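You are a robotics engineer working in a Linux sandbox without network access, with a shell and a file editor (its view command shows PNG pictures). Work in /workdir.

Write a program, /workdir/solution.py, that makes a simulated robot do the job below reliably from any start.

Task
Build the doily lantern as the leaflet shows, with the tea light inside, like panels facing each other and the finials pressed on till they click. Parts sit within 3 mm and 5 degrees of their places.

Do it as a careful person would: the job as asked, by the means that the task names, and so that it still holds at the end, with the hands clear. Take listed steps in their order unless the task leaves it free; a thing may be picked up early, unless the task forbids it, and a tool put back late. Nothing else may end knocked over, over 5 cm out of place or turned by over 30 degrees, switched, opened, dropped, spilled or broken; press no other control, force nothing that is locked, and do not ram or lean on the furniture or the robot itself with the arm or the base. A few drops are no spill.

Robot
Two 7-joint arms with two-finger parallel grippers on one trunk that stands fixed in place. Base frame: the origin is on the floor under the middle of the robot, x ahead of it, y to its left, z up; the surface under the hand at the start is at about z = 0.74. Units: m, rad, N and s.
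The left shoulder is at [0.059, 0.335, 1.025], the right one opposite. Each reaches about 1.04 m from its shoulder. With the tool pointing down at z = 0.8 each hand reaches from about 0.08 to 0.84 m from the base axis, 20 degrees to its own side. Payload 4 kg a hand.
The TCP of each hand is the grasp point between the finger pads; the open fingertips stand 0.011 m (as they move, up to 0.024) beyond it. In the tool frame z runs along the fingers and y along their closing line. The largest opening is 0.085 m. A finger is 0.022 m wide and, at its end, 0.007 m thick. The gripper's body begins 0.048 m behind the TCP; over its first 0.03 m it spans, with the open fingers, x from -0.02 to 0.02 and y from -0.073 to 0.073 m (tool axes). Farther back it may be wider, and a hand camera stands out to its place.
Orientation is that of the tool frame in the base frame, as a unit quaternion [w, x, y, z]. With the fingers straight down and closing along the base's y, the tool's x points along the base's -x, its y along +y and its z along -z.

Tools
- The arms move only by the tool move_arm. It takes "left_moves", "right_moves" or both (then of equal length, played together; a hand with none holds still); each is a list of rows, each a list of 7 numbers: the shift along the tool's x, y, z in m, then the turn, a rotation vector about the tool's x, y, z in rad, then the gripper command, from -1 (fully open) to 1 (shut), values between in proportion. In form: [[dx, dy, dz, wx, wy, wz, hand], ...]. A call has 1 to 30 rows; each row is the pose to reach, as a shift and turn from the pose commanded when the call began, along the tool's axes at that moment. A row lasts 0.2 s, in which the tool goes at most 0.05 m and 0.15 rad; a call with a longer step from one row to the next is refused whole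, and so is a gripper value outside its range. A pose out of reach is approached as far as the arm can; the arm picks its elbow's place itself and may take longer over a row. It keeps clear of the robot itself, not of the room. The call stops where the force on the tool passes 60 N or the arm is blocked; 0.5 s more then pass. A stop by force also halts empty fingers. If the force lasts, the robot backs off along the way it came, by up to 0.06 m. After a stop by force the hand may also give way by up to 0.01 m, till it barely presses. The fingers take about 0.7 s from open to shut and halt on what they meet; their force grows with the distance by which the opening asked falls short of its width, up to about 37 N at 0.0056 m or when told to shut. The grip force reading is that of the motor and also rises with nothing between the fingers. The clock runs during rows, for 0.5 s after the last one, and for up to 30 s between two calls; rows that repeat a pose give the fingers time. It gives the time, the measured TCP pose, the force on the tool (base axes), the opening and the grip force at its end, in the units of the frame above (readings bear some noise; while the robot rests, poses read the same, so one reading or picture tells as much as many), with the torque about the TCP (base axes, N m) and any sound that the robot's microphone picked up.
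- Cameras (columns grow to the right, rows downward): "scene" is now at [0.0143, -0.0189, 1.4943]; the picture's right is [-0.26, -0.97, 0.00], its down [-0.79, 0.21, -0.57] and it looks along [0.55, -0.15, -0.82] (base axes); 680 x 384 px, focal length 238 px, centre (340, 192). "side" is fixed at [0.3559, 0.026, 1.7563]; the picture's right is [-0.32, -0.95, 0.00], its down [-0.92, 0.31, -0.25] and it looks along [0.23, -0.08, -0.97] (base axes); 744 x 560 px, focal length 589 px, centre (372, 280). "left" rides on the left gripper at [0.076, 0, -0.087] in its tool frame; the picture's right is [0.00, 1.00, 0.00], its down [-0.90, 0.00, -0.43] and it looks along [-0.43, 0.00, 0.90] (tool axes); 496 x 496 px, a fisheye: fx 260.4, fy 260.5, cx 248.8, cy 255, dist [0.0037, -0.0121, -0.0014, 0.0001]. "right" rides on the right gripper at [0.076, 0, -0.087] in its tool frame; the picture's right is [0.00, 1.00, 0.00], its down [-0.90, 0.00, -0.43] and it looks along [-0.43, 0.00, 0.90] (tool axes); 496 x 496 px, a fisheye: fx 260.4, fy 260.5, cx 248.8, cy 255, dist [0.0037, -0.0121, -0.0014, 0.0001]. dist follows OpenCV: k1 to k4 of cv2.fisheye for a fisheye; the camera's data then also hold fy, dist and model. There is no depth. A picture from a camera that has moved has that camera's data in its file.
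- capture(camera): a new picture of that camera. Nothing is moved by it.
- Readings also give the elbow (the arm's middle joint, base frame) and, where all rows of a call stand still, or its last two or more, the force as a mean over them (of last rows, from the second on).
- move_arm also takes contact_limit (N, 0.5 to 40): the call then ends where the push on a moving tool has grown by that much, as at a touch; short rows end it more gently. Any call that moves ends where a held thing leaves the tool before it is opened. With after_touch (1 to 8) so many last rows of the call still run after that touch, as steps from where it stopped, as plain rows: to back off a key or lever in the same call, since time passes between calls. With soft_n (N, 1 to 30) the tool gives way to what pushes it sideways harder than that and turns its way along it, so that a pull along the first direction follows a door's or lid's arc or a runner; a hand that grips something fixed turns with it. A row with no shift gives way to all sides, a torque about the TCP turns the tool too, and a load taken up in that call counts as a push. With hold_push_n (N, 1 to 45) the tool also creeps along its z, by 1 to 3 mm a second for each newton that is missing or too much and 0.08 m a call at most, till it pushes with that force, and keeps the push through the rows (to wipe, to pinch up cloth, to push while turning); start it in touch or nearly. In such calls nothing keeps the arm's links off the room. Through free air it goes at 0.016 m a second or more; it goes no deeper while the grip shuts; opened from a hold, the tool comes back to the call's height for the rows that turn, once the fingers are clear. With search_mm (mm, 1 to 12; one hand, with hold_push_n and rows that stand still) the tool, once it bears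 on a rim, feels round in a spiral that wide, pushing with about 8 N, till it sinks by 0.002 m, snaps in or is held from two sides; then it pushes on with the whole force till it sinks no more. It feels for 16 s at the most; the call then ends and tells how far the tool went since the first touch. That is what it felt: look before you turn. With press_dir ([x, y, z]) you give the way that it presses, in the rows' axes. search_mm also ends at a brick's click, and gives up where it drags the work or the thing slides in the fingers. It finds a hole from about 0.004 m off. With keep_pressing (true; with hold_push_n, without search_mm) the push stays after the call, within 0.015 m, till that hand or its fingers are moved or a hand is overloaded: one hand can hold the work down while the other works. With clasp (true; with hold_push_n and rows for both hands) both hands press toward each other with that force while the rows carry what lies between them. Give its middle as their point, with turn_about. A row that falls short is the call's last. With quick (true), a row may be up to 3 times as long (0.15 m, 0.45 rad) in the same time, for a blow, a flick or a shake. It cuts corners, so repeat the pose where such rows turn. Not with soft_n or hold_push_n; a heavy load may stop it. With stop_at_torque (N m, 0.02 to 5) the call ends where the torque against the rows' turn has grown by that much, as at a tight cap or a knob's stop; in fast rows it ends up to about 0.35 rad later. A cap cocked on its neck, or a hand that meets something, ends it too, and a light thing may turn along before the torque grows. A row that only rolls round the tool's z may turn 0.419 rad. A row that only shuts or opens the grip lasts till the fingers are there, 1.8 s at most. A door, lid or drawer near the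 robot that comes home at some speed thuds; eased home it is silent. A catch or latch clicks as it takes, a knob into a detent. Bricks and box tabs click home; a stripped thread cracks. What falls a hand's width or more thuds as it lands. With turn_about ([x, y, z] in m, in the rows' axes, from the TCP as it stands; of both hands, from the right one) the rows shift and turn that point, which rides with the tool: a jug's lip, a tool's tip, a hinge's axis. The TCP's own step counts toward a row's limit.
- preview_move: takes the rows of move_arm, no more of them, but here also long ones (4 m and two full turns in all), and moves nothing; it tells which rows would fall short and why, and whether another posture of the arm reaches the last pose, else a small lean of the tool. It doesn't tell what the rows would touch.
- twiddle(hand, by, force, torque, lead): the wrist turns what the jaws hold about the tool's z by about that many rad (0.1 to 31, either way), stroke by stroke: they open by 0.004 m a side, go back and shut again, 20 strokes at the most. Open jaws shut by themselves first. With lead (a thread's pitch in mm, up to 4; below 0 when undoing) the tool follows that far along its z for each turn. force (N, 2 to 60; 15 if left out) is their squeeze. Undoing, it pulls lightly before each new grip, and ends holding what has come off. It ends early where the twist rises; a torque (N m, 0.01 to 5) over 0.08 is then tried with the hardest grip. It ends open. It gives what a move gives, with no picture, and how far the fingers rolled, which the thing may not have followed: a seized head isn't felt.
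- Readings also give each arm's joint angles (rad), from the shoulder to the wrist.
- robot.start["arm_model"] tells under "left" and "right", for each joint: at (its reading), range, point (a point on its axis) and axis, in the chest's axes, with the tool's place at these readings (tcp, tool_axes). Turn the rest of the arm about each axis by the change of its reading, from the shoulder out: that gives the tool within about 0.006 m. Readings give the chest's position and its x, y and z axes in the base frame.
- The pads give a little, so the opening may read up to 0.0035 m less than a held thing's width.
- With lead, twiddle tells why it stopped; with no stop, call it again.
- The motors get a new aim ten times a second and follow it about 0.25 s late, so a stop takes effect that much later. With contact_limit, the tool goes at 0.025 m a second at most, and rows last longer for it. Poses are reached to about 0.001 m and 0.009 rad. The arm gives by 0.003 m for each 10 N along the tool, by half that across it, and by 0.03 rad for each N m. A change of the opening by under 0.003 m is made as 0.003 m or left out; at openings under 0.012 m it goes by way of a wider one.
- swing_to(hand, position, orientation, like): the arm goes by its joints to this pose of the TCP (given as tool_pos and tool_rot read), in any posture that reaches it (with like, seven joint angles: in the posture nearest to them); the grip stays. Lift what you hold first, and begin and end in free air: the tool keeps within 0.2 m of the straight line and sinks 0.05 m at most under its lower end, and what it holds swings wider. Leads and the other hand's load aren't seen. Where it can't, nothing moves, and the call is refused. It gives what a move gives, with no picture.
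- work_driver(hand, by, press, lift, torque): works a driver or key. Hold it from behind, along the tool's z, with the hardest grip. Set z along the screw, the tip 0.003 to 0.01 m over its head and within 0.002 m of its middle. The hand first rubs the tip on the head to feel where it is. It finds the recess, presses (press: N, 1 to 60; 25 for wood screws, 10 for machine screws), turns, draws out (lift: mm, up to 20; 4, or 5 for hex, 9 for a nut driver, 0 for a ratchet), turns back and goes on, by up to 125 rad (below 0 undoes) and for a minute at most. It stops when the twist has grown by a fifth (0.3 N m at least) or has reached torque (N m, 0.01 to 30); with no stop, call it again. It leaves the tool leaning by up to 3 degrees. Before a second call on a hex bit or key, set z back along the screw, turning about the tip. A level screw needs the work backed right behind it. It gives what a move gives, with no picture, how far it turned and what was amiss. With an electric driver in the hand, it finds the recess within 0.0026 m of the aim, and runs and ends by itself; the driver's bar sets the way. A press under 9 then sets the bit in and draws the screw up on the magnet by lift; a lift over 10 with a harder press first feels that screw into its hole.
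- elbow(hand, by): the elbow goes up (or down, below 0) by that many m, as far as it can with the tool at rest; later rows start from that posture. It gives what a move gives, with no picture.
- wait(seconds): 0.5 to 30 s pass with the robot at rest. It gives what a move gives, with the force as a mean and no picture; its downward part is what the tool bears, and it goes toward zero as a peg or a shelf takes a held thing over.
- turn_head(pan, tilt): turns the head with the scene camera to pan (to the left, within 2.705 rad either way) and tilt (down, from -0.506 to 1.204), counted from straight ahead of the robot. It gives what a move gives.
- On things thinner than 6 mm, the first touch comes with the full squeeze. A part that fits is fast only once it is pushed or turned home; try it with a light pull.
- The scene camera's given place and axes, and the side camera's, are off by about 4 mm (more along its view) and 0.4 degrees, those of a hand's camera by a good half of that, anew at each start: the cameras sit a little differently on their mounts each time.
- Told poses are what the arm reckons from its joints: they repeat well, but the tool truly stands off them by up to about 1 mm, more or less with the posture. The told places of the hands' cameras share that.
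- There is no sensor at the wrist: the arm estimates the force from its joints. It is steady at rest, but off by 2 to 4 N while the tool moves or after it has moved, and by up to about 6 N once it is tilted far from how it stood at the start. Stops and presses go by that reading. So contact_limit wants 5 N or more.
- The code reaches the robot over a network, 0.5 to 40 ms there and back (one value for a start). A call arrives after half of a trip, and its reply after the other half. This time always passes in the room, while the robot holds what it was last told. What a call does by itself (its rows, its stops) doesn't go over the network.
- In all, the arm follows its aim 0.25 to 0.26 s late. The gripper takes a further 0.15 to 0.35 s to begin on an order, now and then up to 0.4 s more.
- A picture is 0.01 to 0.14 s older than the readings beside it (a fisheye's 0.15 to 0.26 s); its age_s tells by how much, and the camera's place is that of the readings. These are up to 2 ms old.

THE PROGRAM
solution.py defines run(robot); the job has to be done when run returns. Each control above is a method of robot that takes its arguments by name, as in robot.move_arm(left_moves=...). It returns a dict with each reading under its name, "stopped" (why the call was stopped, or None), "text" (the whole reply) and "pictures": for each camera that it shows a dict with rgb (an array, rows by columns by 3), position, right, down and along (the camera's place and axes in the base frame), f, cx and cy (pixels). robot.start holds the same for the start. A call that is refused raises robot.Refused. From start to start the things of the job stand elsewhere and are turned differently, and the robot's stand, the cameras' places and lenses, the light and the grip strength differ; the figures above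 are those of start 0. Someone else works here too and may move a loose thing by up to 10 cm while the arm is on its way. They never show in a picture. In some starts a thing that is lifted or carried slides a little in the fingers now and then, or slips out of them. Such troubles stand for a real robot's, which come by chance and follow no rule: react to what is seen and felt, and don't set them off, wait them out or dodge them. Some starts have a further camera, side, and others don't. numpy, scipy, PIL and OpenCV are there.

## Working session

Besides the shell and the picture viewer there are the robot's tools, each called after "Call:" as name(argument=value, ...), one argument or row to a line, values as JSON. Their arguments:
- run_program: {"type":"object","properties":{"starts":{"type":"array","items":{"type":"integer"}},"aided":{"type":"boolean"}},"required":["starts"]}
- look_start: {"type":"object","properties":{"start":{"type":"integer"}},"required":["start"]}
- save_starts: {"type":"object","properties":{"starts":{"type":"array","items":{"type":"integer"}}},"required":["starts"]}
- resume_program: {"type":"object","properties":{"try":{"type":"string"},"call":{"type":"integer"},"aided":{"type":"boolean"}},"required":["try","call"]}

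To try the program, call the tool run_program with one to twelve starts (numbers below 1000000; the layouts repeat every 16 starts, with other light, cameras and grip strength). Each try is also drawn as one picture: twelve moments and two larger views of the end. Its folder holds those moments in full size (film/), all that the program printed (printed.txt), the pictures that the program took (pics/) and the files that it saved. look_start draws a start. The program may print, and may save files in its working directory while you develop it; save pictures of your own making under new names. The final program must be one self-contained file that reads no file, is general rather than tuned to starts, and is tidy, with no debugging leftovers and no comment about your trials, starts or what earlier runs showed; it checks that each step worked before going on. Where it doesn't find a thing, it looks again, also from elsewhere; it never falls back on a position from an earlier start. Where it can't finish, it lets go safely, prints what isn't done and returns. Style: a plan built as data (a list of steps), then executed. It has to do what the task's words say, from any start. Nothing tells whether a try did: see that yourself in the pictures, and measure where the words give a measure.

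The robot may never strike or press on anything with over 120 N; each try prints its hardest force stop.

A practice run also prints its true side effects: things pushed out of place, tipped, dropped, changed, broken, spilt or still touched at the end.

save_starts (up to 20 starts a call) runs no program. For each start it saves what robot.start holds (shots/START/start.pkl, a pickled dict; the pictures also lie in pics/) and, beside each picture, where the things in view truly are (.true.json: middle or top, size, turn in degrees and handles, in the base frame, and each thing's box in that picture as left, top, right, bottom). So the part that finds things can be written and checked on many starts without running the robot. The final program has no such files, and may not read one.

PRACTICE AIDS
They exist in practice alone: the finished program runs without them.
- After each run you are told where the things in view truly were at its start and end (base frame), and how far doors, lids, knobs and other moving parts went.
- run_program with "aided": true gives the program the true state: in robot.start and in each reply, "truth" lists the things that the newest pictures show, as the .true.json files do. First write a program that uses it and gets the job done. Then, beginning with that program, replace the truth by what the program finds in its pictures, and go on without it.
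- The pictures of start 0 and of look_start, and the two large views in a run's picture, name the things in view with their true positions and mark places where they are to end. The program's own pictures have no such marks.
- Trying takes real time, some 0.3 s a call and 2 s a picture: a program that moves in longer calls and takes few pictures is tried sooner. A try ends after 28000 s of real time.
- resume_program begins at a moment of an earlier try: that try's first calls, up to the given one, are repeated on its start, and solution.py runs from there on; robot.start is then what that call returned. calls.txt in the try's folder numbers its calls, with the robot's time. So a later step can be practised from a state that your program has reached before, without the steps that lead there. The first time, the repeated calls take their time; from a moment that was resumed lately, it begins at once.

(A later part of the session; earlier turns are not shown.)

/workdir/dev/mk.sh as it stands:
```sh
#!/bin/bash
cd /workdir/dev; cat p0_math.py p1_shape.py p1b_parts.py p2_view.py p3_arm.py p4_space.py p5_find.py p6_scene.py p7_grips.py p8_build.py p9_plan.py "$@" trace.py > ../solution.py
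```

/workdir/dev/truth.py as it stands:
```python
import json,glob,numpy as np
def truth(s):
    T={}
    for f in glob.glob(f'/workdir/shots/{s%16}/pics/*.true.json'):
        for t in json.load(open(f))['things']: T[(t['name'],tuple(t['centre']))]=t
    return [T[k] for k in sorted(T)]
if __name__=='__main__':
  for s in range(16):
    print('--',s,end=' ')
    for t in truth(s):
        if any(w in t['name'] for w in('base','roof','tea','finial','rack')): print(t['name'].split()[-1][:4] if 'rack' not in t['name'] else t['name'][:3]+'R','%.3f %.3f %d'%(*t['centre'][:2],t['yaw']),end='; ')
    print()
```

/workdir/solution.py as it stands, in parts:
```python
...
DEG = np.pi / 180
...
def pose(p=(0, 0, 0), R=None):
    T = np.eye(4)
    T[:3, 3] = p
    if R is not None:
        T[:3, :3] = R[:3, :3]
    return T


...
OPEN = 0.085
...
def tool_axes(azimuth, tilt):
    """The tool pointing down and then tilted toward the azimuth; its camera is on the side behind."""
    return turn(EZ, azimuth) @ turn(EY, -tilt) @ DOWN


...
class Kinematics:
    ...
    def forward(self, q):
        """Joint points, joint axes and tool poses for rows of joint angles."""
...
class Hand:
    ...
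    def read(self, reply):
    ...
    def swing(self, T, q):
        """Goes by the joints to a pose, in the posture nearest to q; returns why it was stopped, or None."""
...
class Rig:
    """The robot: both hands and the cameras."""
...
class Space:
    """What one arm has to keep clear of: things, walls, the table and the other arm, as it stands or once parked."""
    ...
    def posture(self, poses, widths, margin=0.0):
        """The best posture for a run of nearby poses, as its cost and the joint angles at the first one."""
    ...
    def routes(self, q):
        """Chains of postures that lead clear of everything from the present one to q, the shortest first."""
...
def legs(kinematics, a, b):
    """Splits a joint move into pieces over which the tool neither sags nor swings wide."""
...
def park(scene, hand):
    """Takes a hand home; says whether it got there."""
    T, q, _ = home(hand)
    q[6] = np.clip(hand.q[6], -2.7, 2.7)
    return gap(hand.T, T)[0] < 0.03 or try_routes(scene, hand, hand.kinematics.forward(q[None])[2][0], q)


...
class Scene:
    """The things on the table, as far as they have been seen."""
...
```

```bash
cd /workdir/dev; cat p9_plan.py trace.py lg.sh
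```

```text
# ---------------------------------------------------------------- the job

LANTERN = Shape(box(.064, .064, (0, .167), BROWN, edged=False), box(.011, .011, (.167, .186), BRASS, edged=False))
ROOM_AROUND = {'finial': (.045, .10), 'tea light': (.025, .04), 'roof': (.02, .05)}
TRIES = 8


def room_around(shape, T, body):
    """The distance on the table between a shape at T and a body."""
    frame = flat_pose(*T[:2, 3], 0, heading(T[:, np.abs(T[2, :3]).argmin()]))
    corners = apply(inv(frame) @ T, shape.corners)
    outline = np.array([[corners.min(0) - EZ, corners.max(0) + EZ]])
    return box_distance(apply(inv(frame) @ body.T, body.shape.skin), outline)[0]


class Builder(Handler):
    """The steps of the job. Each can be called again after it has run into trouble."""

    def __init__(self, robot):
        super().__init__(Scene(Rig(robot)))
        self.site, self.lost = None, []

    def loose(self, but):
        return [b for b in self.scene.bodies if b.parent is None and b is not but]

    def site_cost(self, T):
        cost = norm((T[:2, 3] - (.49, -.06)) / (.07, .12)) ** 2 + (wrap(heading(T[:, 0]), np.pi / 2) / (25 * DEG)) ** 2
        for body in self.loose(but=self.scene.base):
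            room = room_around(LANTERN, T, body)
            least, wish = ROOM_AROUND.get(body.name, (.045, .08))
            cost += 1.5 * np.clip((wish - room) / (wish - least), 0, 1)
            if room < least:
                cost += {'finial': 1, 'tea light': 3, 'roof': 6}.get(body.name, 100)
        return cost

    def clear_places(self, body, T):
        """Seats on the table with room all round for a part that rests as it does at T, the nearest first."""
        others, lantern, places = self.loose(but=body), Body('lantern', LANTERN, self.site), []
        for x, y, _ in grid(np.arange(.36, .70, .02), np.arange(-.48, .12, .02), 0):
            middle = apply(T, body.shape.middle)
            place = shifted(T, (x - middle[0], y - middle[1], 0))
            room = min(room_around(body.shape, place, lantern) - .10, *[room_around(body.shape, place, b) for b in others])
            if room > .02:
                places.append((.3 * norm(middle[:2] - (x, y)) + np.hypot(x - .5, (y + .2) / 2) - 5 * min(room, .055), place))
        chosen = []
        for _, place in sorted(places, key=first):
            if all(gap(place, other)[0] > .05 for other in chosen):
                chosen.append(place)
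        return [Seat(body.name, place) for place in chosen[:4]]

    def shift(self, body, seats):
        """Moves a part to the first of these seats that can be reached; says whether there was one."""
        for seat in seats:
            choice = self.choose([body], seat, GRIPS[body.name] + SHIFTING_GRIPS.get(body.name, []))
            if choice:
                self.take(*choice)
                self.put(choice[0], seat)
                return True
        return False

    def put_aside(self, hand):
        """Puts the load back where it came from, or else on the table."""
        body = hand.load
        for seat in [body.seats[0]] + self.clear_places(body, body.seats[0].T):
            if self.way_to_put(hand, seat, hand.grip, inv(body.local)).q is not None:
                return self.put(hand, seat)
        raise Trouble(f'the {body.name} cannot be put down')

    def cramped(self, body):
        """Whether a part lies in the lantern's way, or could hardly be taken once the lantern stands beside it."""
        room = room_around(LANTERN, self.site, body)
        if body.name != 'finial' or not ROOM_AROUND['finial'][0] < room < .12:
            return room < ROOM_AROUND[body.name][0]
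        gone = [body, self.scene.base] + self.scene.named('roof', 'tea light')
        spaces = [Space(self.scene, hand, gone, parked=True, extra=[Body('lantern', LANTERN, self.site)])
                  for hand in self.hands]
        return all(self.way_to_take(space.hand, body, grip, space).cost > 1.5
                   for space in spaces for grip in GRIPS['finial'][:6])

    # ---- the steps

    def survey(self):
        self.scene.survey()

    def choose_site(self):
        base = self.scene.base
        sites = [pose(p) for p in grid(np.arange(.41, .62, .015), np.arange(-.30, .08, .015), TABLE)]
        self.site = min([(self.site_cost(base.T) - 2, base.T)] + [(self.site_cost(T), T) for T in sites], key=first)[1]
        log('site', show(base.T), self.site_cost(base.T), '->', show(self.site), self.site_cost(self.site))

    def make_room(self):
        for body in self.loose(but=self.scene.base):
            if body.name in ROOM_AROUND and self.cramped(body):
                self.shift(body, self.clear_places(body, body.T))

    def site_base(self):
        base = self.scene.base
        if norm((base.T - self.site)[:2, 3]) > .015 or abs(wrap(heading(base.T[:, 0] @ inv(self.site).T), np.pi / 2)) > .1:
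            if all(room_around(LANTERN, self.site, b) > .008 for b in self.loose(but=base)):
                self.shift(base, [Seat('base', self.site)])
        base.local = self.site = flat_pose(*base.T[:2, 3], TABLE, wrap(heading(base.T[:, 0]), np.pi / 2))

    def install(self, name, quarter):
        """Fills one seat of the lantern; returns the part that sits in it."""
        base = self.scene.base
        local, entry, hover = SEATS[name]
        seat, parts = Seat(name, turn(EZ, quarter * np.pi / 2) @ local, base, entry, hover), self.scene.named(name)
        for body in parts:
            if body.parent is base and gap(body.T, seat.T)[0] < .01:
                return body
        hand = next((hand for hand in self.hands if hand.load), None) or self.fetch(
            [b for b in parts if b.parent is not base], seat)
        body, self.rig.clicks = hand.load, 0
        self.put(hand, seat)
        return body

    def fetch(self, parts, seat):
        """Takes one of the parts so that it can be brought to the seat, laying it down elsewhere first if need be."""
        for limit in (3, 4, np.inf):
            choice = self.choose(parts, seat, GRIPS[seat.name], limit)
            if choice:
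                self.take(*choice)
                return choice[0]
            any(self.shift(body, self.clear_places(body, body.T)) for body in parts if body.parent is None)
        raise Trouble(f'no {seat.name} can be brought to its place')

    def cap(self, quarter):
        finial = self.install('finial', quarter)
        if not self.rig.clicks:
            self.press(finial)

    def finish(self):
        for hand in self.hands:
            hand.open_to(OPEN)
            park(self.scene, hand)

    def recover(self, trouble):
        """Finds again what went astray, and frees the hands unless their load can still be used."""
        if isinstance(trouble, Astray) and trouble.body not in self.lost:
            self.lost.append(trouble.body)
        for hand in self.hands:
            if hand.T[2, 3] < 1.0:
                hand.rise(.06)
        while self.lost:
            self.scene.refind(self.lost[0])
            self.lost.pop(0)
        for hand in self.hands:
            if hand.load and not (isinstance(trouble, Astray) and hand.load.seats[-1].parent is self.scene.base):
                self.put_aside(hand)

    def perform(self, action, arguments):
        trouble = None
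        for _ in range(TRIES):
            try:
                if trouble:
                    self.recover(trouble)
                return action(self, *arguments)
            except Trouble as error:
                trouble = error
                log('TROUBLE', trouble)
        raise trouble


PLAN = [('find the parts', Builder.survey),
        ('choose where to build', Builder.choose_site),
        ('make room for the base', Builder.make_room),
        ('set the base within reach', Builder.site_base),
        ('make room round the base', Builder.make_room),
        ('put the tea light in the ring', Builder.install, 'tea light', 0),
        *[('stand a post in its socket', Builder.install, 'post', k) for k in (1, 2, 0, 3)],
        *[('slide in a pink panel', Builder.install, 'pink panel', k) for k in (1, 3)],
        *[('slide in a blue panel', Builder.install, 'blue panel', k) for k in (0, 2)],
        ('lay the roof on the pins', Builder.install, 'roof', 0),
        *[('press on a finial', Builder.cap, k) for k in (1, 2, 0, 3)],
        ('take the hands away', Builder.finish)]


def run(robot):
    builder = Builder(robot)
    for k, (title, action, *arguments) in enumerate(PLAN):
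        log('==', title)
        try:
            builder.perform(action, arguments)
        except Trouble as trouble:
            print('Stopped:', title, trouble)
            return


import pickle, time as _time
_n=[0]
def _wrap_rig():
    call,look=Rig.call,Rig.look
    def c(self,control,**a):
        ag=''
        if control=='swing_to':
            H=self.hands[a['hand']]; J,_,TT=H.kinematics.forward(np.linspace(H.q,a['like'],12))
            G=np.array([armgap(H,T,j[3]) for T,j in zip(TT,J)])
            ag='armgap min %s end %s'%((G.min(0)*1000).round().astype(int).tolist(),(G[-1]*1000).round().astype(int).tolist())
        try: r=call(self,control,**a)
        except Exception as e:
            _n[0]+=0; open('trace.txt','a').write('REFUSED %s %s %s %s\n'%(control,str(e)[:400],ag,np.round(a.get('position',0),3))); raise
        _n[0]+=1
        h=a.get('hand') or ('left' if 'left_moves' in a else 'right')
        rows=a.get(h+'_moves'); opt={k:v for k,v in a.items() if 'moves' not in k and k not in('hand','position','orientation','like')}
        std=('time_s','left_','right_','chest','head pan','left joints','right joints','stops so far')
        extra=[l for l in r['text'].split('\n') if not l.startswith(std)]
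        s='#%d t=%.0f %s %s %s %s -> p=%s F=%s w=%.1f g=%s %s'%(_n[0],r['time_s'],h[0].upper(),control[:5],('n%d d=%s'%(len(rows),(np.array(rows[-1][:3])*1000).round(1).tolist())) if rows else '',opt or '',
            (np.array(r[h+'_tool_pos'])*1000).round(1).tolist(),r[h+'_ft_force'],r[h+'_width']*1000,r[h+'_grasp_force'],' | '.join(extra)[:260]+ag)
        open('trace.txt','a').write(s+'\n'); self.last=r
        if VERBOSE[0]: print(s)
        return r
    def l(self,*cams):
        told={n:h.T.copy() for n,h in self.hands.items()}
        vs=look(self,*cams)
        for v in vs:
            _n[0]+=1; v.id=_n[0]
            d=dict(v.__dict__); d['rgb']=d['rgb'].astype(np.uint8); d['mount']=v.mount.local.copy(); d['readT']=told
            for k in list(d):
                if k in('image','linear','classes','hidden'): del d[k]
            d['bodies']=[(b.name,b.seen_at(v),b.held) for b in _scene[0].bodies if b.name in SHAPES] if _scene else []
            pickle.dump(d,open('v%03d_%s.pkl'%(_n[0],v.camera),'wb')); open('trace.txt','a').write('#%d look %s\n'%(_n[0],v.camera))
        return vs
    Rig.call,Rig.look=c,l
VERBOSE=[False]
_wrap_rig()
def show(T): return '%s mm rot %s'%((T[:3,3]*1000).round(2),(rotvec(T)/DEG).round(2))
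np.set_printoptions(precision=3,suppress=True,linewidth=200)
def log(*a):
    s=' '.join(map(str,a)); open('trace.txt','a').write('LOG '+s+'\n'); open('log.txt','a').write('[%d %.0fs] '%(_n[0],_time.process_time())+s+'\n')
_scene=[]
_si=Scene.__init__
def _init(self,rig): _si(self,rig); _scene.append(self)
Scene.__init__=_init
def armgap(H,T,elbow):
    def pts(h,T,e):
        l=np.vstack([arm_line(h,T,e),apply(T,[EZ*.0])]); return [np.linspace(a,b,8) for a,b in zip(l,l[1:])]
    A,B=pts(H,T,elbow),pts(H.other,H.other.T,H.other.elbow)
    d=lambda a,b: norm(np.vstack(a)[:,None]-np.vstack(b)).min()
    return [d(A[:3],B[:3]),d(A[3:],B[:3]),d(A[:3],B[3:]),d(A[3:],B[3:])]
#!/bin/bash
# lg.sh run_start [from-pattern]
sed -e 's/  */ /g' -e 's/\[ /[/g' -e 's/ mm rot//g' /workdir/runs/$1/log.txt | cut -c1-170
```

```bash
cd /workdir; grep -c REFUSED runs/01[23]*/trace.txt; grep -h REFUSED runs/01[23]*/trace.txt | cut -c1-250 | sort | uniq -c | sort -rn | head -30; ls runs/013_start9 | grep -v pkl; head -c 1500 runs/013_start9/calls.txt
```

```text
runs/012_start0/trace.txt:0
runs/012_start1/trace.txt:11
runs/012_start2/trace.txt:5
runs/012_start3/trace.txt:0
runs/012_start4/trace.txt:0
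runs/012_start5/trace.txt:1
runs/013_start10/trace.txt:1
runs/013_start11/trace.txt:100
runs/013_start12/trace.txt:0
runs/013_start13/trace.txt:1
runs/013_start6/trace.txt:21
runs/013_start7/trace.txt:7
runs/013_start8/trace.txt:10
runs/013_start9/trace.txt:49
     24 REFUSED swing_to it found no way there; nothing moved armgap min [266, 352, 359, 359] end [266, 352, 359, 359] [0.376 0.011 1.002]
     14 REFUSED swing_to it found no way there; nothing moved armgap min [260, 351, 359, 364] end [260, 351, 364, 364] [0.376 0.008 0.97 ]
     12 REFUSED swing_to it found no way there; nothing moved armgap min [260, 351, 361, 364] end [260, 351, 364, 364] [0.376 0.008 0.97 ]
      8 REFUSED swing_to it found no way there; nothing moved armgap min [386, 492, 386, 466] end [386, 492, 386, 466] [ 0.517 -0.118  0.956]
      8 REFUSED swing_to it found no way there; nothing moved armgap min [275, 357, 359, 358] end [275, 357, 359, 358] [0.377 0.011 1.042]
      7 REFUSED swing_to it found no way there; nothing moved armgap min [260, 351, 357, 364] end [260, 351, 364, 364] [0.376 0.008 0.97 ]
      6 REFUSED swing_to it found no way there; nothing moved armgap min [394, 393, 363, 334] end [394, 393, 363, 334] [ 0.517 -0.128  0.968]
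      4 REFUSED swing_to it found no way there; nothing moved armgap min [394, 392, 363, 333] end [394, 392, 363, 333] [ 0.517 -0.128  0.968]
      4 REFUSED swing_to it found no way there; nothing moved armgap min [260, 351, 362, 364] end [260, 351, 364, 364] [0.376 0.008 0.97 ]
      4 REFUSED swing_to it found no way there; nothing moved armgap min [260, 351, 360, 364] end [260, 351, 364, 364] [0.376 0.008 0.97 ]
      4 REFUSED swing_to it found no way there; nothing moved armgap min [200, 199, 184, 140] end [200, 199, 184, 140] [ 0.442 -0.298  1.047]
      3 REFUSED swing_to it found no way there; nothing moved armgap min [439, 424, 558, 512] end [514, 495, 587, 551] [0.117 0.335 1.009]
      3 REFUSED swing_to it found no way there; nothing moved armgap min [414, 414, 368, 355] end [414, 414, 368, 355] [ 0.512 -0.123  0.918]
      3 REFUSED swing_to it found no way there; nothing moved armgap min [414, 414, 368, 354] end [414, 414, 368, 354] [ 0.512 -0.123  0.918]
      3 REFUSED swing_to it found no way there; nothing moved armgap min [410, 408, 476, 439] end [490, 480, 508, 483] [0.1   0.337 1.004]
      3 REFUSED swing_to it found no way there; nothing moved armgap min [392, 482, 393, 467] end [392, 482, 393, 467] [ 0.52  -0.115  0.995]
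      2 REFUSED swing_to it found no way there; nothing moved armgap min [497, 494, 491, 462] end [497, 494, 491, 462] [ 0.637 -0.029  1.029]
      2 REFUSED swing_to it found no way there; nothing moved armgap min [442, 469, 437, 437] end [442, 469, 437, 437] [ 0.605 -0.037  0.93 ]
      2 REFUSED swing_to it found no way there; nothing moved armgap min [413, 414, 368, 354] end [413, 414, 368, 354] [ 0.512 -0.123  0.918]
      2 REFUSED swing_to it found no way there; nothing moved armgap min [394, 393, 363, 333] end [394, 393, 363, 333] [ 0.517 -0.128  0.968]
      2 REFUSED swing_to it found no way there; nothing moved armgap min [392, 432, 393, 427] end [392, 482, 393, 467] [ 0.52  -0.115  0.995]
      2 REFUSED swing_to it found no way there; nothing moved armgap min [392, 426, 394, 424] end [392, 482, 394, 467] [ 0.52  -0.115  0.995]
      2 REFUSED swing_to it found no way there; nothing moved armgap min [361, 426, 356, 407] end [361, 503, 356, 468] [ 0.486 -0.161  0.918]
      2 REFUSED swing_to it found no way there; nothing moved armgap min [358, 363, 348, 343] end [525, 535, 496, 496] [0.737 0.114 0.907]
      2 REFUSED swing_to it found no way there; nothing moved armgap min [357, 358, 350, 340] end [525, 535, 496, 496] [0.737 0.114 0.907]
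      2 REFUSED swing_to it found no way there; nothing moved armgap min [261, 207, 261, 181] end [261, 207, 261, 181] [ 0.351 -0.197  1.134]
      2 REFUSED swing_to it found no way there; nothing moved armgap min [260, 351, 363, 364] end [260, 351, 364, 364] [0.376 0.008 0.97 ]
      2 REFUSED swing_to it found no way there; nothing moved armgap min [260, 351, 359, 364] end [260, 351, 363, 364] [0.376 0.008 0.97 ]
      1 REFUSED swing_to it found no way there; nothing moved armgap min [660, 573, 635, 533] end [660, 573, 641, 533] [ 0.553 -0.101  1.004]
      1 REFUSED swing_to it found no way there; nothing moved armgap min [569, 590, 573, 583] end [569, 590, 573, 583] [0.689 0.109 1.02 ]
calls.txt
film
film.png
log.txt
pics
printed.txt
solution.py
trace.txt
1 3.7 s swing_to
2 15.2 s swing_to
3 15.2 s capture
4 18.4 s swing_to
5 18.4 s capture
6 30.2 s swing_to
7 30.3 s capture
8 33.0 s swing_to
9 35.7 s swing_to
10 35.7 s capture
11 40.0 s swing_to
12 43.9 s swing_to
13 43.9 s capture
14 47.8 s swing_to
15 47.8 s capture
16 55.4 s swing_to
17 62.8 s swing_to
18 62.8 s capture
19 65.8 s swing_to
20 68.7 s swing_to
21 68.7 s capture
22 81.4 s move_arm
23 83.9 s swing_to
24 97.3 s swing_to
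25 97.3 s capture
26 100.9 s move_arm
27 104.0 s swing_to
28 112.1 s swing_to
29 112.1 s capture
30 112.8 s move_arm
31 115.2 s move_arm
32 117.0 s move_arm
33 117.9 s move_arm
34 119.5 s move_arm
35 120.4 s move_arm
36 126.8 s swing_to
37 127.6 s move_arm
38 139.2 s swing_to
39 139.2 s capture
40 139.2 s capture
41 140.1 s move_arm
42 141.6 s move_arm
43 141.6 s capture
44 141.6 s capture
45 142.5 s move_arm
46 144.2 s move_arm
47 145.6 s move_arm
48 146.7 s move_arm
49 147.6 s move_arm
50 149.3 s move_arm
51 151.6 s move_arm
52 151.6 s capture
53 151.6 s capture
54 153.3 s move_arm
55 156.6 s swing_to
56 157.8 s swing_to
57 171.9 s swing_to
58 172.8 s swing_to
59 172.8 s capture
60 173.6 s move_arm
61 175.8 s move_arm
62 177.6 s move_arm
63 178.5 s move_arm
64 180.8 s move_arm
65 180.8 s capture
66 182.0 s move_arm
67 187.5 s swing_to
68 192.9 s swing_to
69 193.7 s move_arm
70 196.8 s swing_to
71 200.8 s swing_to
72 204.8 s swing_to
73 207.1 s swing_to
74 207.1 s capture
75 207.2 s capture
76 208.1 s move_arm
77 209.2 s move_arm
78 209.2 s capt
```

```bash
cd /workdir; grep -n -B12 -A8 REFUSED runs/013_start9/trace.txt | head -80 | cut -c1-260; cat dev/g2.py; cat dev/off.py; cat dev/t7.py
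```

```text
167-#126 t=290 L swing   -> p=[728.4, 180.3, 972.0] F=[-1.4, 2.6, 0.6] w=33.9 g=0.1 armgap min [593, 660, 594, 646] end [593, 660, 594, 646]
168-#127 t=296 L swing   -> p=[734.2, 128.5, 910.1] F=[-1.2, 1.4, 2.0] w=33.9 g=0.1 armgap min [489, 610, 487, 579] end [489, 610, 487, 579]
169-#128 look left
170-LOG confirm post 0.96 0.70 [-0.12  0.21  0.16] mm rot [ 0.   -0.04  0.38]
171-#129 t=297 L move_ n1 d=[2.2, 0.2, 4.3]  -> p=[734.8, 129.5, 904.9] F=[-0.7, 1.3, 2.4] w=33.9 g=0.1 
172-#130 t=299 L move_ n8 d=[17.5, 0.0, 30.3] {'contact_limit': 8} -> p=[734.2, 129.5, 869.7] F=[-0.6, 0.6, 1.8] w=33.9 g=0.0 
173-#131 t=301 L move_ n1 d=[0.0, 0.0, 0.0]  -> p=[734.2, 129.5, 869.8] F=[-0.6, 0.6, 2.1] w=17.9 g=18.3 
174-#132 t=302 L move_ n2 d=[0.0, 0.0, 0.0]  -> p=[734.2, 129.5, 869.8] F=[-0.7, 0.6, 1.8] w=17.9 g=18.1 
175-#133 t=304 L move_ n9 d=[-12.3, 0.1, -16.0]  -> p=[735.5, 131.0, 890.5] F=[0.2, -1.3, 1.1] w=17.9 g=18.1 
176-#134 look left
177-LOG   rack standing 0.59 hanging 0.86 risen 5.9 [-0.2   0.26  0.03] mm rot [-0.01  0.01 -0.01]
178-#135 t=305 L move_ n2 d=[-9.6, -0.0, -17.5]  -> p=[735.5, 131.3, 910.2] F=[1.1, 0.3, 1.3] w=17.9 g=18.3 
179:REFUSED swing_to it found no way there; nothing moved armgap min [442, 469, 437, 437] end [442, 469, 437, 437] [ 0.605 -0.037  0.93 ]
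180-#136 t=307 L swing   -> p=[741.9, 128.8, 967.1] F=[-0.3, 0.6, -0.1] w=17.9 g=18.4 armgap min [494, 600, 494, 581] end [494, 600, 494, 581]
181:REFUSED swing_to it found no way there; nothing moved armgap min [442, 469, 437, 437] end [442, 469, 437, 437] [ 0.605 -0.037  0.93 ]
182:REFUSED swing_to it found no way there; nothing moved armgap min [441, 461, 437, 437] end [441, 461, 437, 437] [ 0.609 -0.038  0.956]
183-#137 t=308 L swing   -> p=[744.5, 129.7, 1023.1] F=[0.3, 0.9, 1.3] w=17.9 g=18.1 armgap min [491, 588, 494, 580] end [491, 588, 494, 580]
184:REFUSED swing_to it found no way there; nothing moved armgap min [414, 414, 368, 355] end [414, 414, 368, 355] [ 0.512 -0.123  0.918]
185:REFUSED swing_to it found no way there; nothing moved armgap min [414, 414, 368, 355] end [414, 414, 368, 355] [ 0.512 -0.123  0.918]
186:REFUSED swing_to it found no way there; nothing moved armgap min [441, 453, 436, 436] end [441, 453, 436, 436] [ 0.611 -0.039  0.982]
187-#138 t=310 L swing   -> p=[742.5, 131.5, 1079.5] F=[-0.2, 0.7, 1.2] w=17.9 g=18.7 armgap min [488, 580, 495, 578] end [488, 580, 499, 578]
188:REFUSED swing_to it found no way there; nothing moved armgap min [414, 414, 368, 355] end [414, 414, 368, 355] [ 0.512 -0.123  0.918]
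189-#139 t=313 L swing   -> p=[340.0, 378.2, 1099.7] F=[1.1, 0.8, -0.1] w=17.9 g=18.3 armgap min [489, 580, 500, 579] end [660, 758, 758, 758]
190:REFUSED swing_to it found no way there; nothing moved armgap min [394, 393, 363, 334] end [394, 393, 363, 334] [ 0.517 -0.128  0.968]
191-#140 t=314 L swing   -> p=[332.9, 377.1, 1121.5] F=[1.8, 0.8, -0.2] w=17.9 g=18.0 armgap min [656, 755, 755, 755] end [656, 755, 755, 755]
192:REFUSED swing_to it found no way there; nothing moved armgap min [394, 393, 363, 334] end [394, 393, 363, 334] [ 0.517 -0.128  0.968]
193:REFUSED swing_to it found no way there; nothing moved armgap min [394, 393, 363, 334] end [394, 393, 363, 334] [ 0.517 -0.128  0.968]
194-#141 t=316 L swing   -> p=[324.5, 375.5, 1143.4] F=[0.3, 1.2, 0.2] w=17.9 g=17.9 armgap min [652, 748, 753, 752] end [652, 748, 753, 752]
195:REFUSED swing_to it found no way there; nothing moved armgap min [394, 393, 363, 334] end [394, 393, 363, 334] [ 0.517 -0.128  0.968]
196:REFUSED swing_to it found no way there; nothing moved armgap min [394, 393, 363, 334] end [394, 393, 363, 334] [ 0.517 -0.128  0.968]
197-#142 t=317 L swing   -> p=[313.9, 373.4, 1164.6] F=[-0.2, 0.7, 0.8] w=17.9 g=18.9 armgap min [651, 739, 752, 751] end [651, 739, 752, 751]
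198:REFUSED swing_to it found no way there; nothing moved armgap min [394, 393, 363, 334] end [394, 393, 363, 334] [ 0.517 -0.128  0.968]
199-LOG TROUBLE the left arm found no free way
200-#143 t=322 L swing   -> p=[740.5, 125.2, 1025.3] F=[-0.1, 0.8, 1.0] w=17.9 g=18.5 armgap min [480, 580, 482, 572] end [480, 580, 482, 572]
201-#144 t=324 L swing   -> p=[734.0, 129.1, 910.4] F=[0.5, 0.8, 0.9] w=17.9 g=18.3 armgap min [479, 579, 482, 571] end [489, 610, 487, 579]
202-#145 t=325 R move_ n1 d=[0.0, 0.0, 0.0]  -> p=[340.3, -378.9, 1100.2] F=[1.3, 1.2, -0.6] w=85.0 g=0.1 
203-LOG no watcher
204-#146 look left
205-LOG   measure post 0.96 [-0.04  0.38  1.63] mm rot [ 0.39 -0.01 -0.03] | 0.59 [0.12 0.12 0.04] mm rot [0.   0.   0.01]
206-#147 t=326 L move_ n1 d=[5.5, 0.1, 10.2]  -> p=[734.4, 129.0, 898.3] F=[-0.1, 0.9, 0.9] w=17.9 g=18.9 
--
228-#162 t=354 R move_ n1 d=[4.7, 1.4, 3.2]  -> p=[731.9, 127.2, 905.8] F=[0.1, 1.1, 1.7] w=33.9 g=0.0 
229-#163 t=356 R move_ n8 d=[17.5, 0.0, 30.3] {'contact_limit': 8} -> p=[731.0, 127.2, 869.9] F=[-1.4, 0.3, 3.3] w=33.5 g=0.2 
230-#164 t=357 R move_ n1 d=[0.0, 0.0, 0.0]  -> p=[731.0, 127.2, 870.0] F=[-1.4, 0.1, 3.3] w=17.9 g=21.5 
231-#165 t=358 R move_ n2 d=[0.0, 0.0, 0.0]  -> p=[731.0, 127.2, 870.0] F=[-1.6, -0.1, 3.3] w=17.9 g=21.3 
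232-#166 t=360 R move_ n9 d=[-12.2, -0.1, -16.0]  -> p=[733.3, 129.4, 890.7] F=[-1.2, 0.4, 1.6] w=17.9 g=21.3 
233-#167 look right
234-LOG   rack standing 0.59 hanging 0.90 risen 6.3 [ 0.16 -1.53  0.02] mm rot [-0.    0.01  0.25]
235-#168 t=363 R move_ n11 d=[9.6, 0.0, 17.5] {'contact_limit': 8} -> p=[732.9, 130.1, 870.9] F=[-2.1, -0.5, 2.6] w=17.9 g=20.7 
236-#169 t=366 R move_ n10 d=[-6.6, -0.1, -19.2]  -> p=[730.9, 126.5, 891.3] F=[-1.9, 1.0, 1.3] w=17.9 g=20.7 
237-#170 look right
238-LOG   rack standing 0.59 hanging 0.90 risen 5.8 [ 0.19 -1.09  0.  ] mm rot [-0.    0.    0.09]
239-#171 t=367 R move_ n2 d=[-10.2, 0.0, -17.2]  -> p=[731.2, 126.5, 910.4] F=[-2.0, 1.3, 0.9] w=17.9 g=20.8 
240:REFUSED swing_to it found no way there; nothing moved armgap min [401, 456, 410, 436] end [401, 476, 412, 471] [ 0.52  -0.115  1.045]
241-#172 t=369 R swing   -> p=[684.2, 107.8, 1052.2] F=[-2.1, 0.9, 1.7] w=17.9 g=21.1 armgap min [452, 452, 447, 440] end [452, 452, 447, 440]
242:REFUSED swing_to it found no way there; nothing moved armgap min [414, 443, 417, 429] end [414, 504, 417, 493] [ 0.462 -0.162  1.011]
243-#173 t=371 R swing   -> p=[671.8, 101.7, 1172.4] F=[-1.0, 0.0, 1.5] w=17.9 g=20.6 armgap min [440, 433, 441, 432] end [440, 433, 441, 432]
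244:REFUSED swing_to it found no way there; nothing moved armgap min [392, 432, 393, 427] end [392, 482, 393, 467] [ 0.52  -0.115  0.995]
245:REFUSED swing_to it found no way there; nothing moved armgap min [392, 432, 393, 427] end [392, 482, 393, 467] [ 0.52  -0.115  0.995]
246-#174 t=372 R swing   -> p=[641.8, 86.4, 1289.1] F=[-0.8, 1.0, 1.6] w=17.9 g=20.8 armgap min [434, 420, 441, 423] end [434, 420, 454, 423]
247:REFUSED swing_to it found no way there; nothing moved armgap min [392, 420, 393, 421] end [392, 482, 393, 467] [ 0.52  -0.115  0.995]
248-#175 t=375 R swing   -> p=[339.9, -379.3, 1099.5] F=[-1.1, 0.5, -0.3] w=17.9 g=21.2 armgap min [433, 420, 454, 423] end [660, 757, 757, 757]
249:REFUSED swing_to it found no way there; nothing moved armgap min [392, 482, 393, 467] end [392, 482, 393, 467] [ 0.52  -0.115  0.995]
250-#176 t=377 R swing   -> p=[324.0, -377.8, 1143.5] F=[1.8, 0.5, -0.1] w=17.9 g=21.0 armgap min [660, 754, 758, 757] end [660, 754, 758, 757]
251:REFUSED swing_to it found no way there; nothing moved armgap min [392, 482, 393, 467] end [392, 482, 393, 467] [ 0.52  -0.115  0.995]
252:REFUSED swing_to it found no way there; nothing moved armgap min [386, 492, 386, 466] end [386, 492, 386, 466] [ 0.517 -0.118  0.956]
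253-#177 t=378 R swing   -> p=[314.0, -376.4, 1164.2] F=[0.7, 0.5, -1.0] w=17.9 g=20.9 armgap min [659, 745, 757, 756] end [659, 745, 758, 756]
254:REFUSED swing_to it found no way there; nothing moved armgap min [386, 492, 386, 466] end [386, 492, 386, 466] [ 0.517 -0.118  0.956]
255:REFUSED swing_to it found no way there; nothing moved armgap min [386, 492, 386, 466] end [386, 492, 386, 466] [ 0.517 -0.118  0.956]
256-#178 t=380 R swing   -> p=[301.7, -375.2, 1184.1] F=[1.6, 0.2, -0.8] w=17.9 g=20.9 armgap min [658, 737, 758, 755] end [658, 737, 759, 755]
257:REFUSED swing_to it found no way there; nothing moved armgap min [386, 492, 386, 466] end [386, 492, 386, 466] [ 0.517 -0.118  0.956]
258-LOG TROUBLE the right arm found no free way
259-#179 t=383 R swing   -> p=[610.8, -192.8, 1138.6] F=[0.7, 1.1, 1.5] w=17.9 g=21.2 armgap min [629, 629, 630, 630] end [629, 629, 630, 630]
260-#180 t=386 R swing   -> p=[731.7, 129.0, 910.3] F=[-0.7, 0.9, 1.6] w=17.9 g=20.3 armgap min [489, 510, 472, 473] end [489, 510, 472, 473]
261-#181 t=387 L move_ n1 d=[0.0, 0.0, 0.0]  -> p=[340.1, 379.0, 1100.4] F=[0.0, 2.2, 0.7] w=85.0 g=0.1 
262-#182 t=395 L swing   -> p=[662.2, 203.7, 953.8] F=[-2.3, 2.0, -0.9] w=85.0 g=0.2 armgap min [227, 122, 224, 108] end [227, 154, 224, 108]
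263-#183 t=396 L swing   -> p=[640.8, 205.8, 858.0] F=[-1.6, 2.2, -1.1] w=85.0 g=0.1 armgap min [228, 154, 215, 107] end [242, 220, 215, 129]
264-#184 look right
265-#185 look left
--
import glob,time,os
for f in ['p0_math','p1_shape','p1b_parts','p2_view','p3_arm','p4_space','p5_find','p6_scene','p7_grips','p8_build','p9_plan','fake','dbg']:
    if os.path.exists(f'/workdir/dev/{f}.py'): exec(compile(open(f'/workdir/dev/{f}.py').read(),f,'exec'))
import sys; sys.path.insert(0,'/workdir/dev')
from truth import truth
def survey_views(s): return lvs('%s_start%d/../%s_start%d/..//%s_start%d'%(('006' if s<8 else '007',s)*3),{}) if 0 else [lv(f,M) for M in [{}] for f in sorted(glob.glob('/workdir/runs/%s_start%d/v*.pkl'%('006' if s<8 else '007',s)))]
def true_bodies(s):
    B=[];po=[];pa=[]
    for t in truth(s):
        x,y,z=t['centre']; a=t['yaw']*DEG; n=t['name']
        k={'lantern base':'base','lantern roof':'roof','tea light':'tea light'}.get(n)
        if k: B.append(Body(k,SHAPES[k],flat_pose(x,y,TABLE,a)))
        elif n=='lantern post': po.append(Body('post',SHAPES['post'],flat_pose(x,y,.745,a)))
        elif n=='doily panel': pa.append(Body('panel',None,flat_pose(x,y,z,a)@turn(EX,3.5*DEG)@pose((0,0,-.0545))))
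        elif n=='brass finial': B.append(Body('finial',SHAPES['finial'],flat_pose(x,y,.7479,a)@turn(EY,np.pi/2)@pose((0,0,-.011))))
    po.sort(key=lambda b:b.T[1,3]); pa.sort(key=lambda b:b.T[1,3])
    for i,b in enumerate(pa): b.name='blue panel' if i<2 else 'pink panel'; b.shape=SHAPES[b.name]
    for n,L in(('post rack',po),('panel rack',pa)):
        c=np.mean([b.T[:3,3] for b in L],0); B.append(Body(n,SHAPES[n],flat_pose(c[0],c[1],TABLE,heading(L[-1].T[:3,3]-L[0].T[:3,3])-np.pi/2)))
    return B+po+pa

log=print

import re
def V(run,i): return lv(min(glob.glob(f'/workdir/runs/{run}/v*.pkl'),key=lambda f:abs(int(re.search(r'/v(\d+)_',f)[1])-i-.1)))
import sys; sys.argv=['x']
exec(open('/workdir/dev/t7.py').read().replace("if __name__=='__main__':","if 0:"))
def upto(s):
    global S,TRIES; S=s; TRIES=1; B=Off(FakeRobot(S%16))
    for title,action,*a in PLAN:
        try: getattr(Off,action.__name__)(B,*a)
        except Trouble as e: print(s,title,a,e); break
    return B
def why(B,h,T,widths,ign=()):
    sp=Space(B.scene,h,ign,parked=True); q,e,w,room=h.kinematics.inverse(T); i=room.argmax()
    g=np.min([sp.gaps(T,e[i],x) for x in widths],0); g[[2,3,6,7]]-=.004; g[8:]-=.008
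    return 'room %.2f bend %.2f q7 %.2f gap %.0f@%d'%(room[i],abs(q[i,3]),q[i,6],g.min()*1000,g.argmin())
# offline plan test: python t7.py starts...   (start>=100: random layout)
exec(open('/workdir/dev/g2.py').read())
OUT=[]
def log(*a):
    if a[0]=='choose': OUT.append('%s:%s%s=%s'%(a[1][:2],a[2][0][0] if a[2] else '-',a[2][1] if a[2] else '',a[3]))
    elif a[0] in('TROUBLE','no watcher'): OUT.append('<'+' '.join(map(str,a))+'>')
def load_scene(B,s):
    L,B.scene.walls=pickle.load(open(f'/workdir/shots/scene{s%16}.pkl','rb')); sc=B.scene; sc.bodies=[]; sc.lids=[]
    for n,T,p in L: b=part(n,T); b.put(T,sc.bodies[p] if p is not None else None); sc.bodies.append(b)
    sc.base=sc.named('base')[0]
    if s>=100:
        r=np.random.default_rng(s); mv=[b for b in sc.bodies if b.name in('base','roof','tea light','finial')]; leaf=sc.named('leaflet')[0]
        done=[b for b in sc.bodies if b.parent is None and b not in mv]
        for b in sorted(mv,key=lambda b:-b.shape.radius):
            while 1:
                x=r.uniform(.37,.78); y={'base':r.uniform(-.18,.08),'roof':r.uniform(-.43,.02)}.get(b.name,r.uniform(-.45,.09))
                T=flat_pose(x,y,0,r.uniform(0,7))@shifted(b.T,-b.middle*(1,1,0))
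                if all(room_around(b.shape,T,o)>.022 and (o is leaf or room_around(o.shape,o.T,part(b.name,T))>.022) for o in done) and (x<leaf.T[0,3] or y>leaf.T[1,3]+.25): break
            b.put(T); done.append(b)
        sc.walls=walls(max(leaf.T[0,3],*[apply(b.T,b.shape.corners)[:,0].max() for b in sc.bodies if b is not leaf])+.04,-sc.walls[1,3])
def fmove(h,*P,**k):
    T=P[-1]; h.T=h.aim=T; q,e,_,room=h.kinematics.inverse(T); i=np.abs(q-h.q).max(1).argmin(); h.q,h.elbow=q[i],e[i]
def fswing(h,T,q): h.T=h.aim=T; h.q=np.array(q); h.elbow=h.kinematics.forward(h.q[None])[0][0,3]; NS[0]+=1
def fopen(h,w): h.width=w
Hand.move,Hand.swing,Hand.open_to=fmove,fswing,fopen
NS=[0]
class Off(Builder):
    def survey(s): load_scene(s,S); [park(s.scene,h) for h in s.hands]
    def take(s,hand,body,grip):
        way=s.way_to_take(hand,body,grip); hand.open_to(grip.opening); travel(s.scene,hand,raised(way.T,RISE[body.name]),way.q)
        body.seats=[Seat(body.name,body.T)]; hand.width=grip.width; hand.load=body; hand.grip=grip; body.parent,body.local=hand,inv(way.spin@grip.local)
    def lay(s,hand,T):
        hand.move(T@inv(hand.load.local)); s.let_go(hand,T); OUT.append('->(%.2f,%.2f)'%tuple(T[:2,3]))
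    def insert(s,hand,seat,spin):
        s.watch(hand,seat); hand.move(seat.T@spin@inv(hand.load.local)); s.let_go(hand,seat.T@spin,seat.parent)
    def press(s,f): pass
if __name__=='__main__':
  for S in map(int,sys.argv[1:]):
    B=Off(FakeRobot(S%16)); OUT.clear(); t=time.time(); NS[0]=0; TRIES=1
    for title,action,*a in PLAN:
        try: B.perform(getattr(Off,action.__name__),a)
        except Trouble as e: OUT.append('FAIL'); break
    print(S,'%.0fs %dsw'%(time.time()-t,NS[0]),*OUT,flush=True)
```

```bash
cd /workdir/dev; cat > e7.py <<'EOF'


def run(robot):
    rig = Rig(robot); scene = Scene(rig); r = np.random.default_rng(int(abs(rig.right.T[1,3])*1e4)); out=[]
    for hand in (rig.left, rig.right):
        park(scene, hand); park(scene, hand.other); n=0
        while n < 130:
            T = pose((r.uniform(.35,.7), hand.side*r.uniform(-.15,.3), r.uniform(1.02,1.1))) @ tool_axes(r.uniform(0,6.3), r.uniform(-85,85)*DEG)
            sp = Space(scene, hand); c, q = sp.posture([T], [OPEN])
            if q is None: continue
            chain = next(sp.routes(q), None)
            if chain is None: continue
            stops = [q for a, b in zip(chain, chain[1:]) for q in legs(hand.kinematics, a, b)]
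            tools = list(hand.kinematics.forward(np.array(stops))[2][:-1]) + [T]
            for q, tool in zip(stops, tools):
                q0 = hand.q.copy(); n += 1
                try: hand.swing(tool, q); out.append((hand.name, q0, q, tool, 1, hand.q.copy()))
                except robot.Refused: out.append((hand.name, q0, q, tool, 0, q0)); break
    pickle.dump(out, open('sw.pkl', 'wb'))
EOF
./mk.sh e7.py; python -c "import ast;ast.parse(open('/workdir/solution.py').read())"
```

```text
(no output)
```

Call:
run_program(
  starts=[0,1],
)

```text
start 0: the program ran to its end; ended at 1353 s after 263 calls; force stops 0; side effects: none; picture: runs/014_start0/film.png
truly, at the start (base frame, m): lantern base middle [0.626, -0.103, 0.757], turned 41.0 degrees; lantern post middle [0.692, 0.212, 0.819], turned 79.0 degrees; lantern post middle [0.682, 0.165, 0.819], turned 79.0 degrees; lantern post middle [0.673, 0.117, 0.819], turned -11.0 degrees; lantern post middle [0.663, 0.07, 0.819], turned -101.0 degrees; tea light middle [0.368, -0.041, 0.758], turned 164.0 degrees; doily panel middle [0.564, 0.157, 0.799], turned -7.0 degrees; doily panel middle [0.555, 0.082, 0.799], turned -7.0 degrees; doily panel middle [0.56, 0.119, 0.799], turned -7.0 degrees; doily panel middle [0.55, 0.044, 0.799], turned -7.0 degrees; lantern roof middle [0.591, -0.419, 0.764], turned -133.0 degrees; brass finial middle [0.64, -0.275, 0.748], turned -36.0 degrees; brass finial middle [0.48, -0.257, 0.748], turned 160.0 degrees; brass finial middle [0.472, -0.056, 0.748], turned -75.0 degrees; brass finial middle [0.724, -0.247, 0.748], turned 25.0 degrees; panel rack middle [0.558, 0.103, 0.749], turned -97.0 degrees
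truly, at the end (base frame, m): lantern base middle [0.626, -0.103, 0.757], turned 41.0 degrees; lantern post middle [0.692, 0.212, 0.819], turned 79.0 degrees; lantern post middle [0.682, 0.165, 0.819], turned 79.0 degrees; lantern post middle [0.673, 0.117, 0.819], turned -11.0 degrees; lantern post middle [0.663, 0.07, 0.819], turned -101.0 degrees; tea light middle [0.368, -0.041, 0.758], turned 164.0 degrees; doily panel middle [0.564, 0.157, 0.799], turned -7.0 degrees; doily panel middle [0.555, 0.082, 0.799], turned -7.0 degrees; doily panel middle [0.56, 0.119, 0.799], turned -7.0 degrees; doily panel middle [0.55, 0.044, 0.799], turned -7.0 degrees; lantern roof middle [0.591, -0.419, 0.764], turned -133.0 degrees; brass finial middle [0.64, -0.275, 0.748], turned -36.0 degrees; brass finial middle [0.48, -0.257, 0.748], turned 160.0 degrees; brass finial middle [0.472, -0.056, 0.748], turned -75.0 degrees; brass finial middle [0.724, -0.247, 0.748], turned 25.0 degrees; letter l block middle [0.51, 0.355, 0.756], turned -97.0 degrees

start 1: the program ran to its end; ended at 1238 s after 265 calls; force stops 0; side effects: none; picture: runs/014_start1/film.png
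truly, at the start (base frame, m): lantern base middle [0.656, -0.07, 0.757], turned -23.0 degrees; lantern post middle [0.76, 0.255, 0.819], turned 70.0 degrees; lantern post middle [0.743, 0.21, 0.819], turned 70.0 degrees; lantern post middle [0.727, 0.165, 0.819], turned -20.0 degrees; lantern post middle [0.711, 0.12, 0.819], turned -110.0 degrees; tea light middle [0.568, -0.196, 0.758], turned -26.0 degrees; doily panel middle [0.541, 0.178, 0.799], turned -7.0 degrees; doily panel middle [0.531, 0.102, 0.799], turned -7.0 degrees; doily panel middle [0.536, 0.14, 0.799], turned -7.0 degrees; doily panel middle [0.527, 0.065, 0.799], turned -7.0 degrees; lantern roof middle [0.709, -0.294, 0.764], turned 18.0 degrees; brass finial middle [0.771, -0.085, 0.748], turned -128.0 degrees; brass finial middle [0.468, -0.085, 0.748], turned -112.0 degrees; brass finial middle [0.687, -0.184, 0.748], turned -34.0 degrees; brass finial middle [0.503, -0.384, 0.748], turned -137.0 degrees; letter l block middle [0.56, 0.355, 0.756], turned -97.0 degrees
truly, at the end (base frame, m): lantern base middle [0.656, -0.07, 0.757], turned -23.0 degrees; lantern post middle [0.76, 0.255, 0.819], turned 70.0 degrees; lantern post middle [0.743, 0.21, 0.819], turned 70.0 degrees; lantern post middle [0.727, 0.165, 0.819], turned -20.0 degrees; lantern post middle [0.711, 0.12, 0.819], turned -110.0 degrees; tea light middle [0.568, -0.196, 0.758], turned -26.0 degrees; doily panel middle [0.541, 0.178, 0.799], turned -7.0 degrees; doily panel middle [0.531, 0.102, 0.799], turned -7.0 degrees; doily panel middle [0.536, 0.14, 0.799], turned -7.0 degrees; doily panel middle [0.527, 0.065, 0.799], turned -7.0 degrees; lantern roof middle [0.709, -0.294, 0.764], turned 18.0 degrees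; brass finial middle [0.771, -0.085, 0.748], turned -128.0 degrees; brass finial middle [0.468, -0.085, 0.748], turned -112.0 degrees; brass finial middle [0.687, -0.184, 0.748], turned -34.0 degrees; brass finial middle [0.503, -0.384, 0.748], turned -137.0 degrees; letter l block middle [0.56, 0.355, 0.756], turned -97.0 degrees
```

```bash
cd /workdir/dev; cat > t8.py <<'EOF'
exec(open('/workdir/dev/g2.py').read())
np.set_printoptions(precision=2,suppress=True,linewidth=200)
D=sum([pickle.load(open(f'/workdir/runs/014_start{s}/sw.pkl','rb')) for s in (0,1)],[])
print(len(D), sum(1-d[4] for d in D))
for n,q0,q,T,ok,q1 in D:
    if not ok: print(n[0],'q0',q0,'q',q,'p',T[:3,3],'z',T[:3,2])
print('deviation of ok:',np.percentile([np.abs(d[5]-d[2]).max() for d in D if d[4]],[50,90,99,100]))
for d in D:
    if d[4] and np.abs(d[5]-d[2]).max()>.1: print(d[0][0],d[2],d[5]-d[2])
EOF
OMP_NUM_THREADS=1 python t8.py
```

```text
521 2
r q0 [ 0.61  0.51 -0.06  1.03  0.29  1.94 -1.75] q [ 1.66  0.87  0.9   1.38  0.87  1.86 -2.95] p [ 0.39 -0.09  1.21] z [ 0.41 -0.91  0.1 ]
l q0 [ 0.6   0.01 -0.61  2.31 -2.62  0.85 -0.13] q [ 0.47  0.02 -0.73  2.31 -1.38  0.88  0.11] p [-0.04 -0.07  1.07] z [-0.58 -0.62 -0.53]
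deviation of ok: [0.03 0.09 0.19 0.3 ]
l [-0.63  0.51 -1.29  1.47  0.33  1.42 -2.15] [ 0.07 -0.01  0.11 -0.03 -0.03 -0.01  0.05]
l [-0.72  0.54 -1.7   1.78  0.67  1.22 -0.51] [ 0.05 -0.01  0.1  -0.03 -0.02 -0.03  0.06]
l [-0.06  0.47 -1.38  1.49  0.53  1.6  -2.16] [ 0.06 -0.01  0.11 -0.02 -0.02 -0.03  0.06]
l [-0.05  0.39 -1.66  2.27  1.56  1.27 -2.11] [ 0.07 -0.01  0.13 -0.03  0.03 -0.06  0.  ]
l [-1.4   0.5  -1.56  2.03 -0.23  0.89 -1.73] [ 0.06 -0.02  0.11 -0.03 -0.04  0.01  0.08]
l [-0.14  0.04 -0.08  2.43 -0.64  1.25  2.19] [ 0.22 -0.01  0.22  0.01 -0.    0.01  0.01]
l [-1.02  0.51 -2.12  1.91  0.69  1.3  -0.9 ] [ 0.04 -0.02  0.1  -0.03 -0.01 -0.04  0.06]
r [ 1.97 -0.29  1.11  2.27  1.35  1.08  1.24] [-0.11  0.01 -0.06  0.02  0.01 -0.04  0.01]
r [ 1.02  0.45  1.76  1.94 -0.9   1.51  2.  ] [ 0.12 -0.08  0.08  0.03  0.07 -0.05 -0.04]
r [-0.35  0.55 -1.74  1.89  1.29  1.49 -1.75] [ 0.04 -0.03  0.12 -0.03 -0.01 -0.08  0.04]
r [ 0.13  0.49 -1.35  1.53  0.91  1.49 -1.55] [ 0.06 -0.02  0.12 -0.02 -0.03 -0.05  0.04]
r [ 1.21  0.44  1.79  1.84 -0.61  1.57  2.29] [ 0.12 -0.07  0.07  0.03  0.07 -0.03 -0.05]
r [ 0.61  0.03  0.39  1.96 -0.22  0.99  0.46] [-0.13  0.   -0.14 -0.01  0.01  0.   -0.01]
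r [-0.63  0.46 -1.57  1.77  0.9   1.39 -1.6 ] [ 0.06 -0.02  0.12 -0.02 -0.02 -0.06  0.05]
r [-0.14  0.48 -1.47  1.71  0.91  1.47 -1.76] [ 0.07 -0.02  0.12 -0.03 -0.02 -0.04  0.04]
r [-0.7   0.46 -1.51  1.64  0.51  1.25 -0.2 ] [ 0.07 -0.01  0.11 -0.03 -0.02 -0.02  0.04]
r [-0.72  0.43 -1.69  1.69  0.5   1.52 -1.6 ] [ 0.06 -0.02  0.13 -0.03 -0.02 -0.04  0.07]
r [-0.44  0.5  -1.35  1.59  0.19  1.16 -2.31] [ 0.07 -0.01  0.12 -0.03 -0.05 -0.01  0.06]
r [-0.13  0.5  -1.47  1.81  1.22  1.47 -1.85] [ 0.06 -0.02  0.12 -0.03 -0.01 -0.07  0.02]
r [ 1.22  0.45  1.9   2.   -0.86  1.62  2.2 ] [ 0.11 -0.05  0.09  0.03  0.06 -0.02 -0.02]
l [-0.4   0.53 -1.72  1.76  0.93  1.46 -1.54] [ 0.05 -0.02  0.11 -0.03 -0.02 -0.06  0.05]
l [ 0.47  0.02 -0.73  2.31 -2.62  0.85 -0.13] [ 0.13 -0.01  0.13  0.   -0.   -0.   -0.01]
l [-0.53  0.6  -1.5   1.72  0.95  1.42 -1.62] [ 0.05 -0.02  0.11 -0.03 -0.03 -0.06  0.04]
l [ 1.12 -0.2   1.2   2.42 -1.58  0.35 -1.03] [-0.11 -0.01 -0.07  0.03  0.    0.02  0.03]
l [ 0.22  0.58 -1.63  1.93  1.37  1.53 -1.91] [ 0.05 -0.03  0.12 -0.02 -0.   -0.08  0.02]
l [-1.15  0.39 -1.65  2.22  1.5   0.38 -1.3 ] [ 0.07 -0.    0.11 -0.03  0.01 -0.04  0.02]
r [-0.39  0.03 -0.26  1.8  -1.32  1.21 -0.01] [-0.19  0.01 -0.2  -0.    0.01 -0.01 -0.01]
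r [ 0.15 -0.04 -0.16  2.36 -0.2   1.11  0.07] [ 0.2  -0.01  0.19  0.01  0.01 -0.   -0.01]
r [-0.17 -0.02 -0.78  2.35  0.71  1.2  -0.93] [ 0.3   0.    0.28  0.   -0.    0.01 -0.01]
r [-0.49 -0.01 -1.4   2.34  1.61  1.29 -1.92] [ 0.3   0.01  0.28  0.   -0.01  0.02  0.  ]
r [-0.48  0.4  -1.4   1.81  0.71  1.58 -2.38] [ 0.09 -0.02  0.14 -0.03 -0.01 -0.04  0.05]
r [ 1.92 -0.21  0.95  2.38  1.48  0.97 -2.04] [-0.12 -0.   -0.08  0.02  0.02 -0.04  0.  ]
r [-1.04  0.25 -1.08  2.37 -1.98  0.73  2.64] [ 0.09  0.01  0.12 -0.02  0.03  0.02 -0.01]
r [-0.53  0.49 -1.48  1.77  0.3   1.22 -2.17] [ 0.07 -0.02  0.13 -0.03 -0.04 -0.02  0.07]
r [-0.66  0.07 -1.04  1.54 -0.31  1.28 -2.09] [ 0.09 -0.01  0.1  -0.   -0.01  0.01  0.01]
r [-0.28  0.03 -0.21  1.68 -0.6   1.37 -2.08] [-0.2   0.01 -0.21 -0.    0.01 -0.   -0.  ]
```

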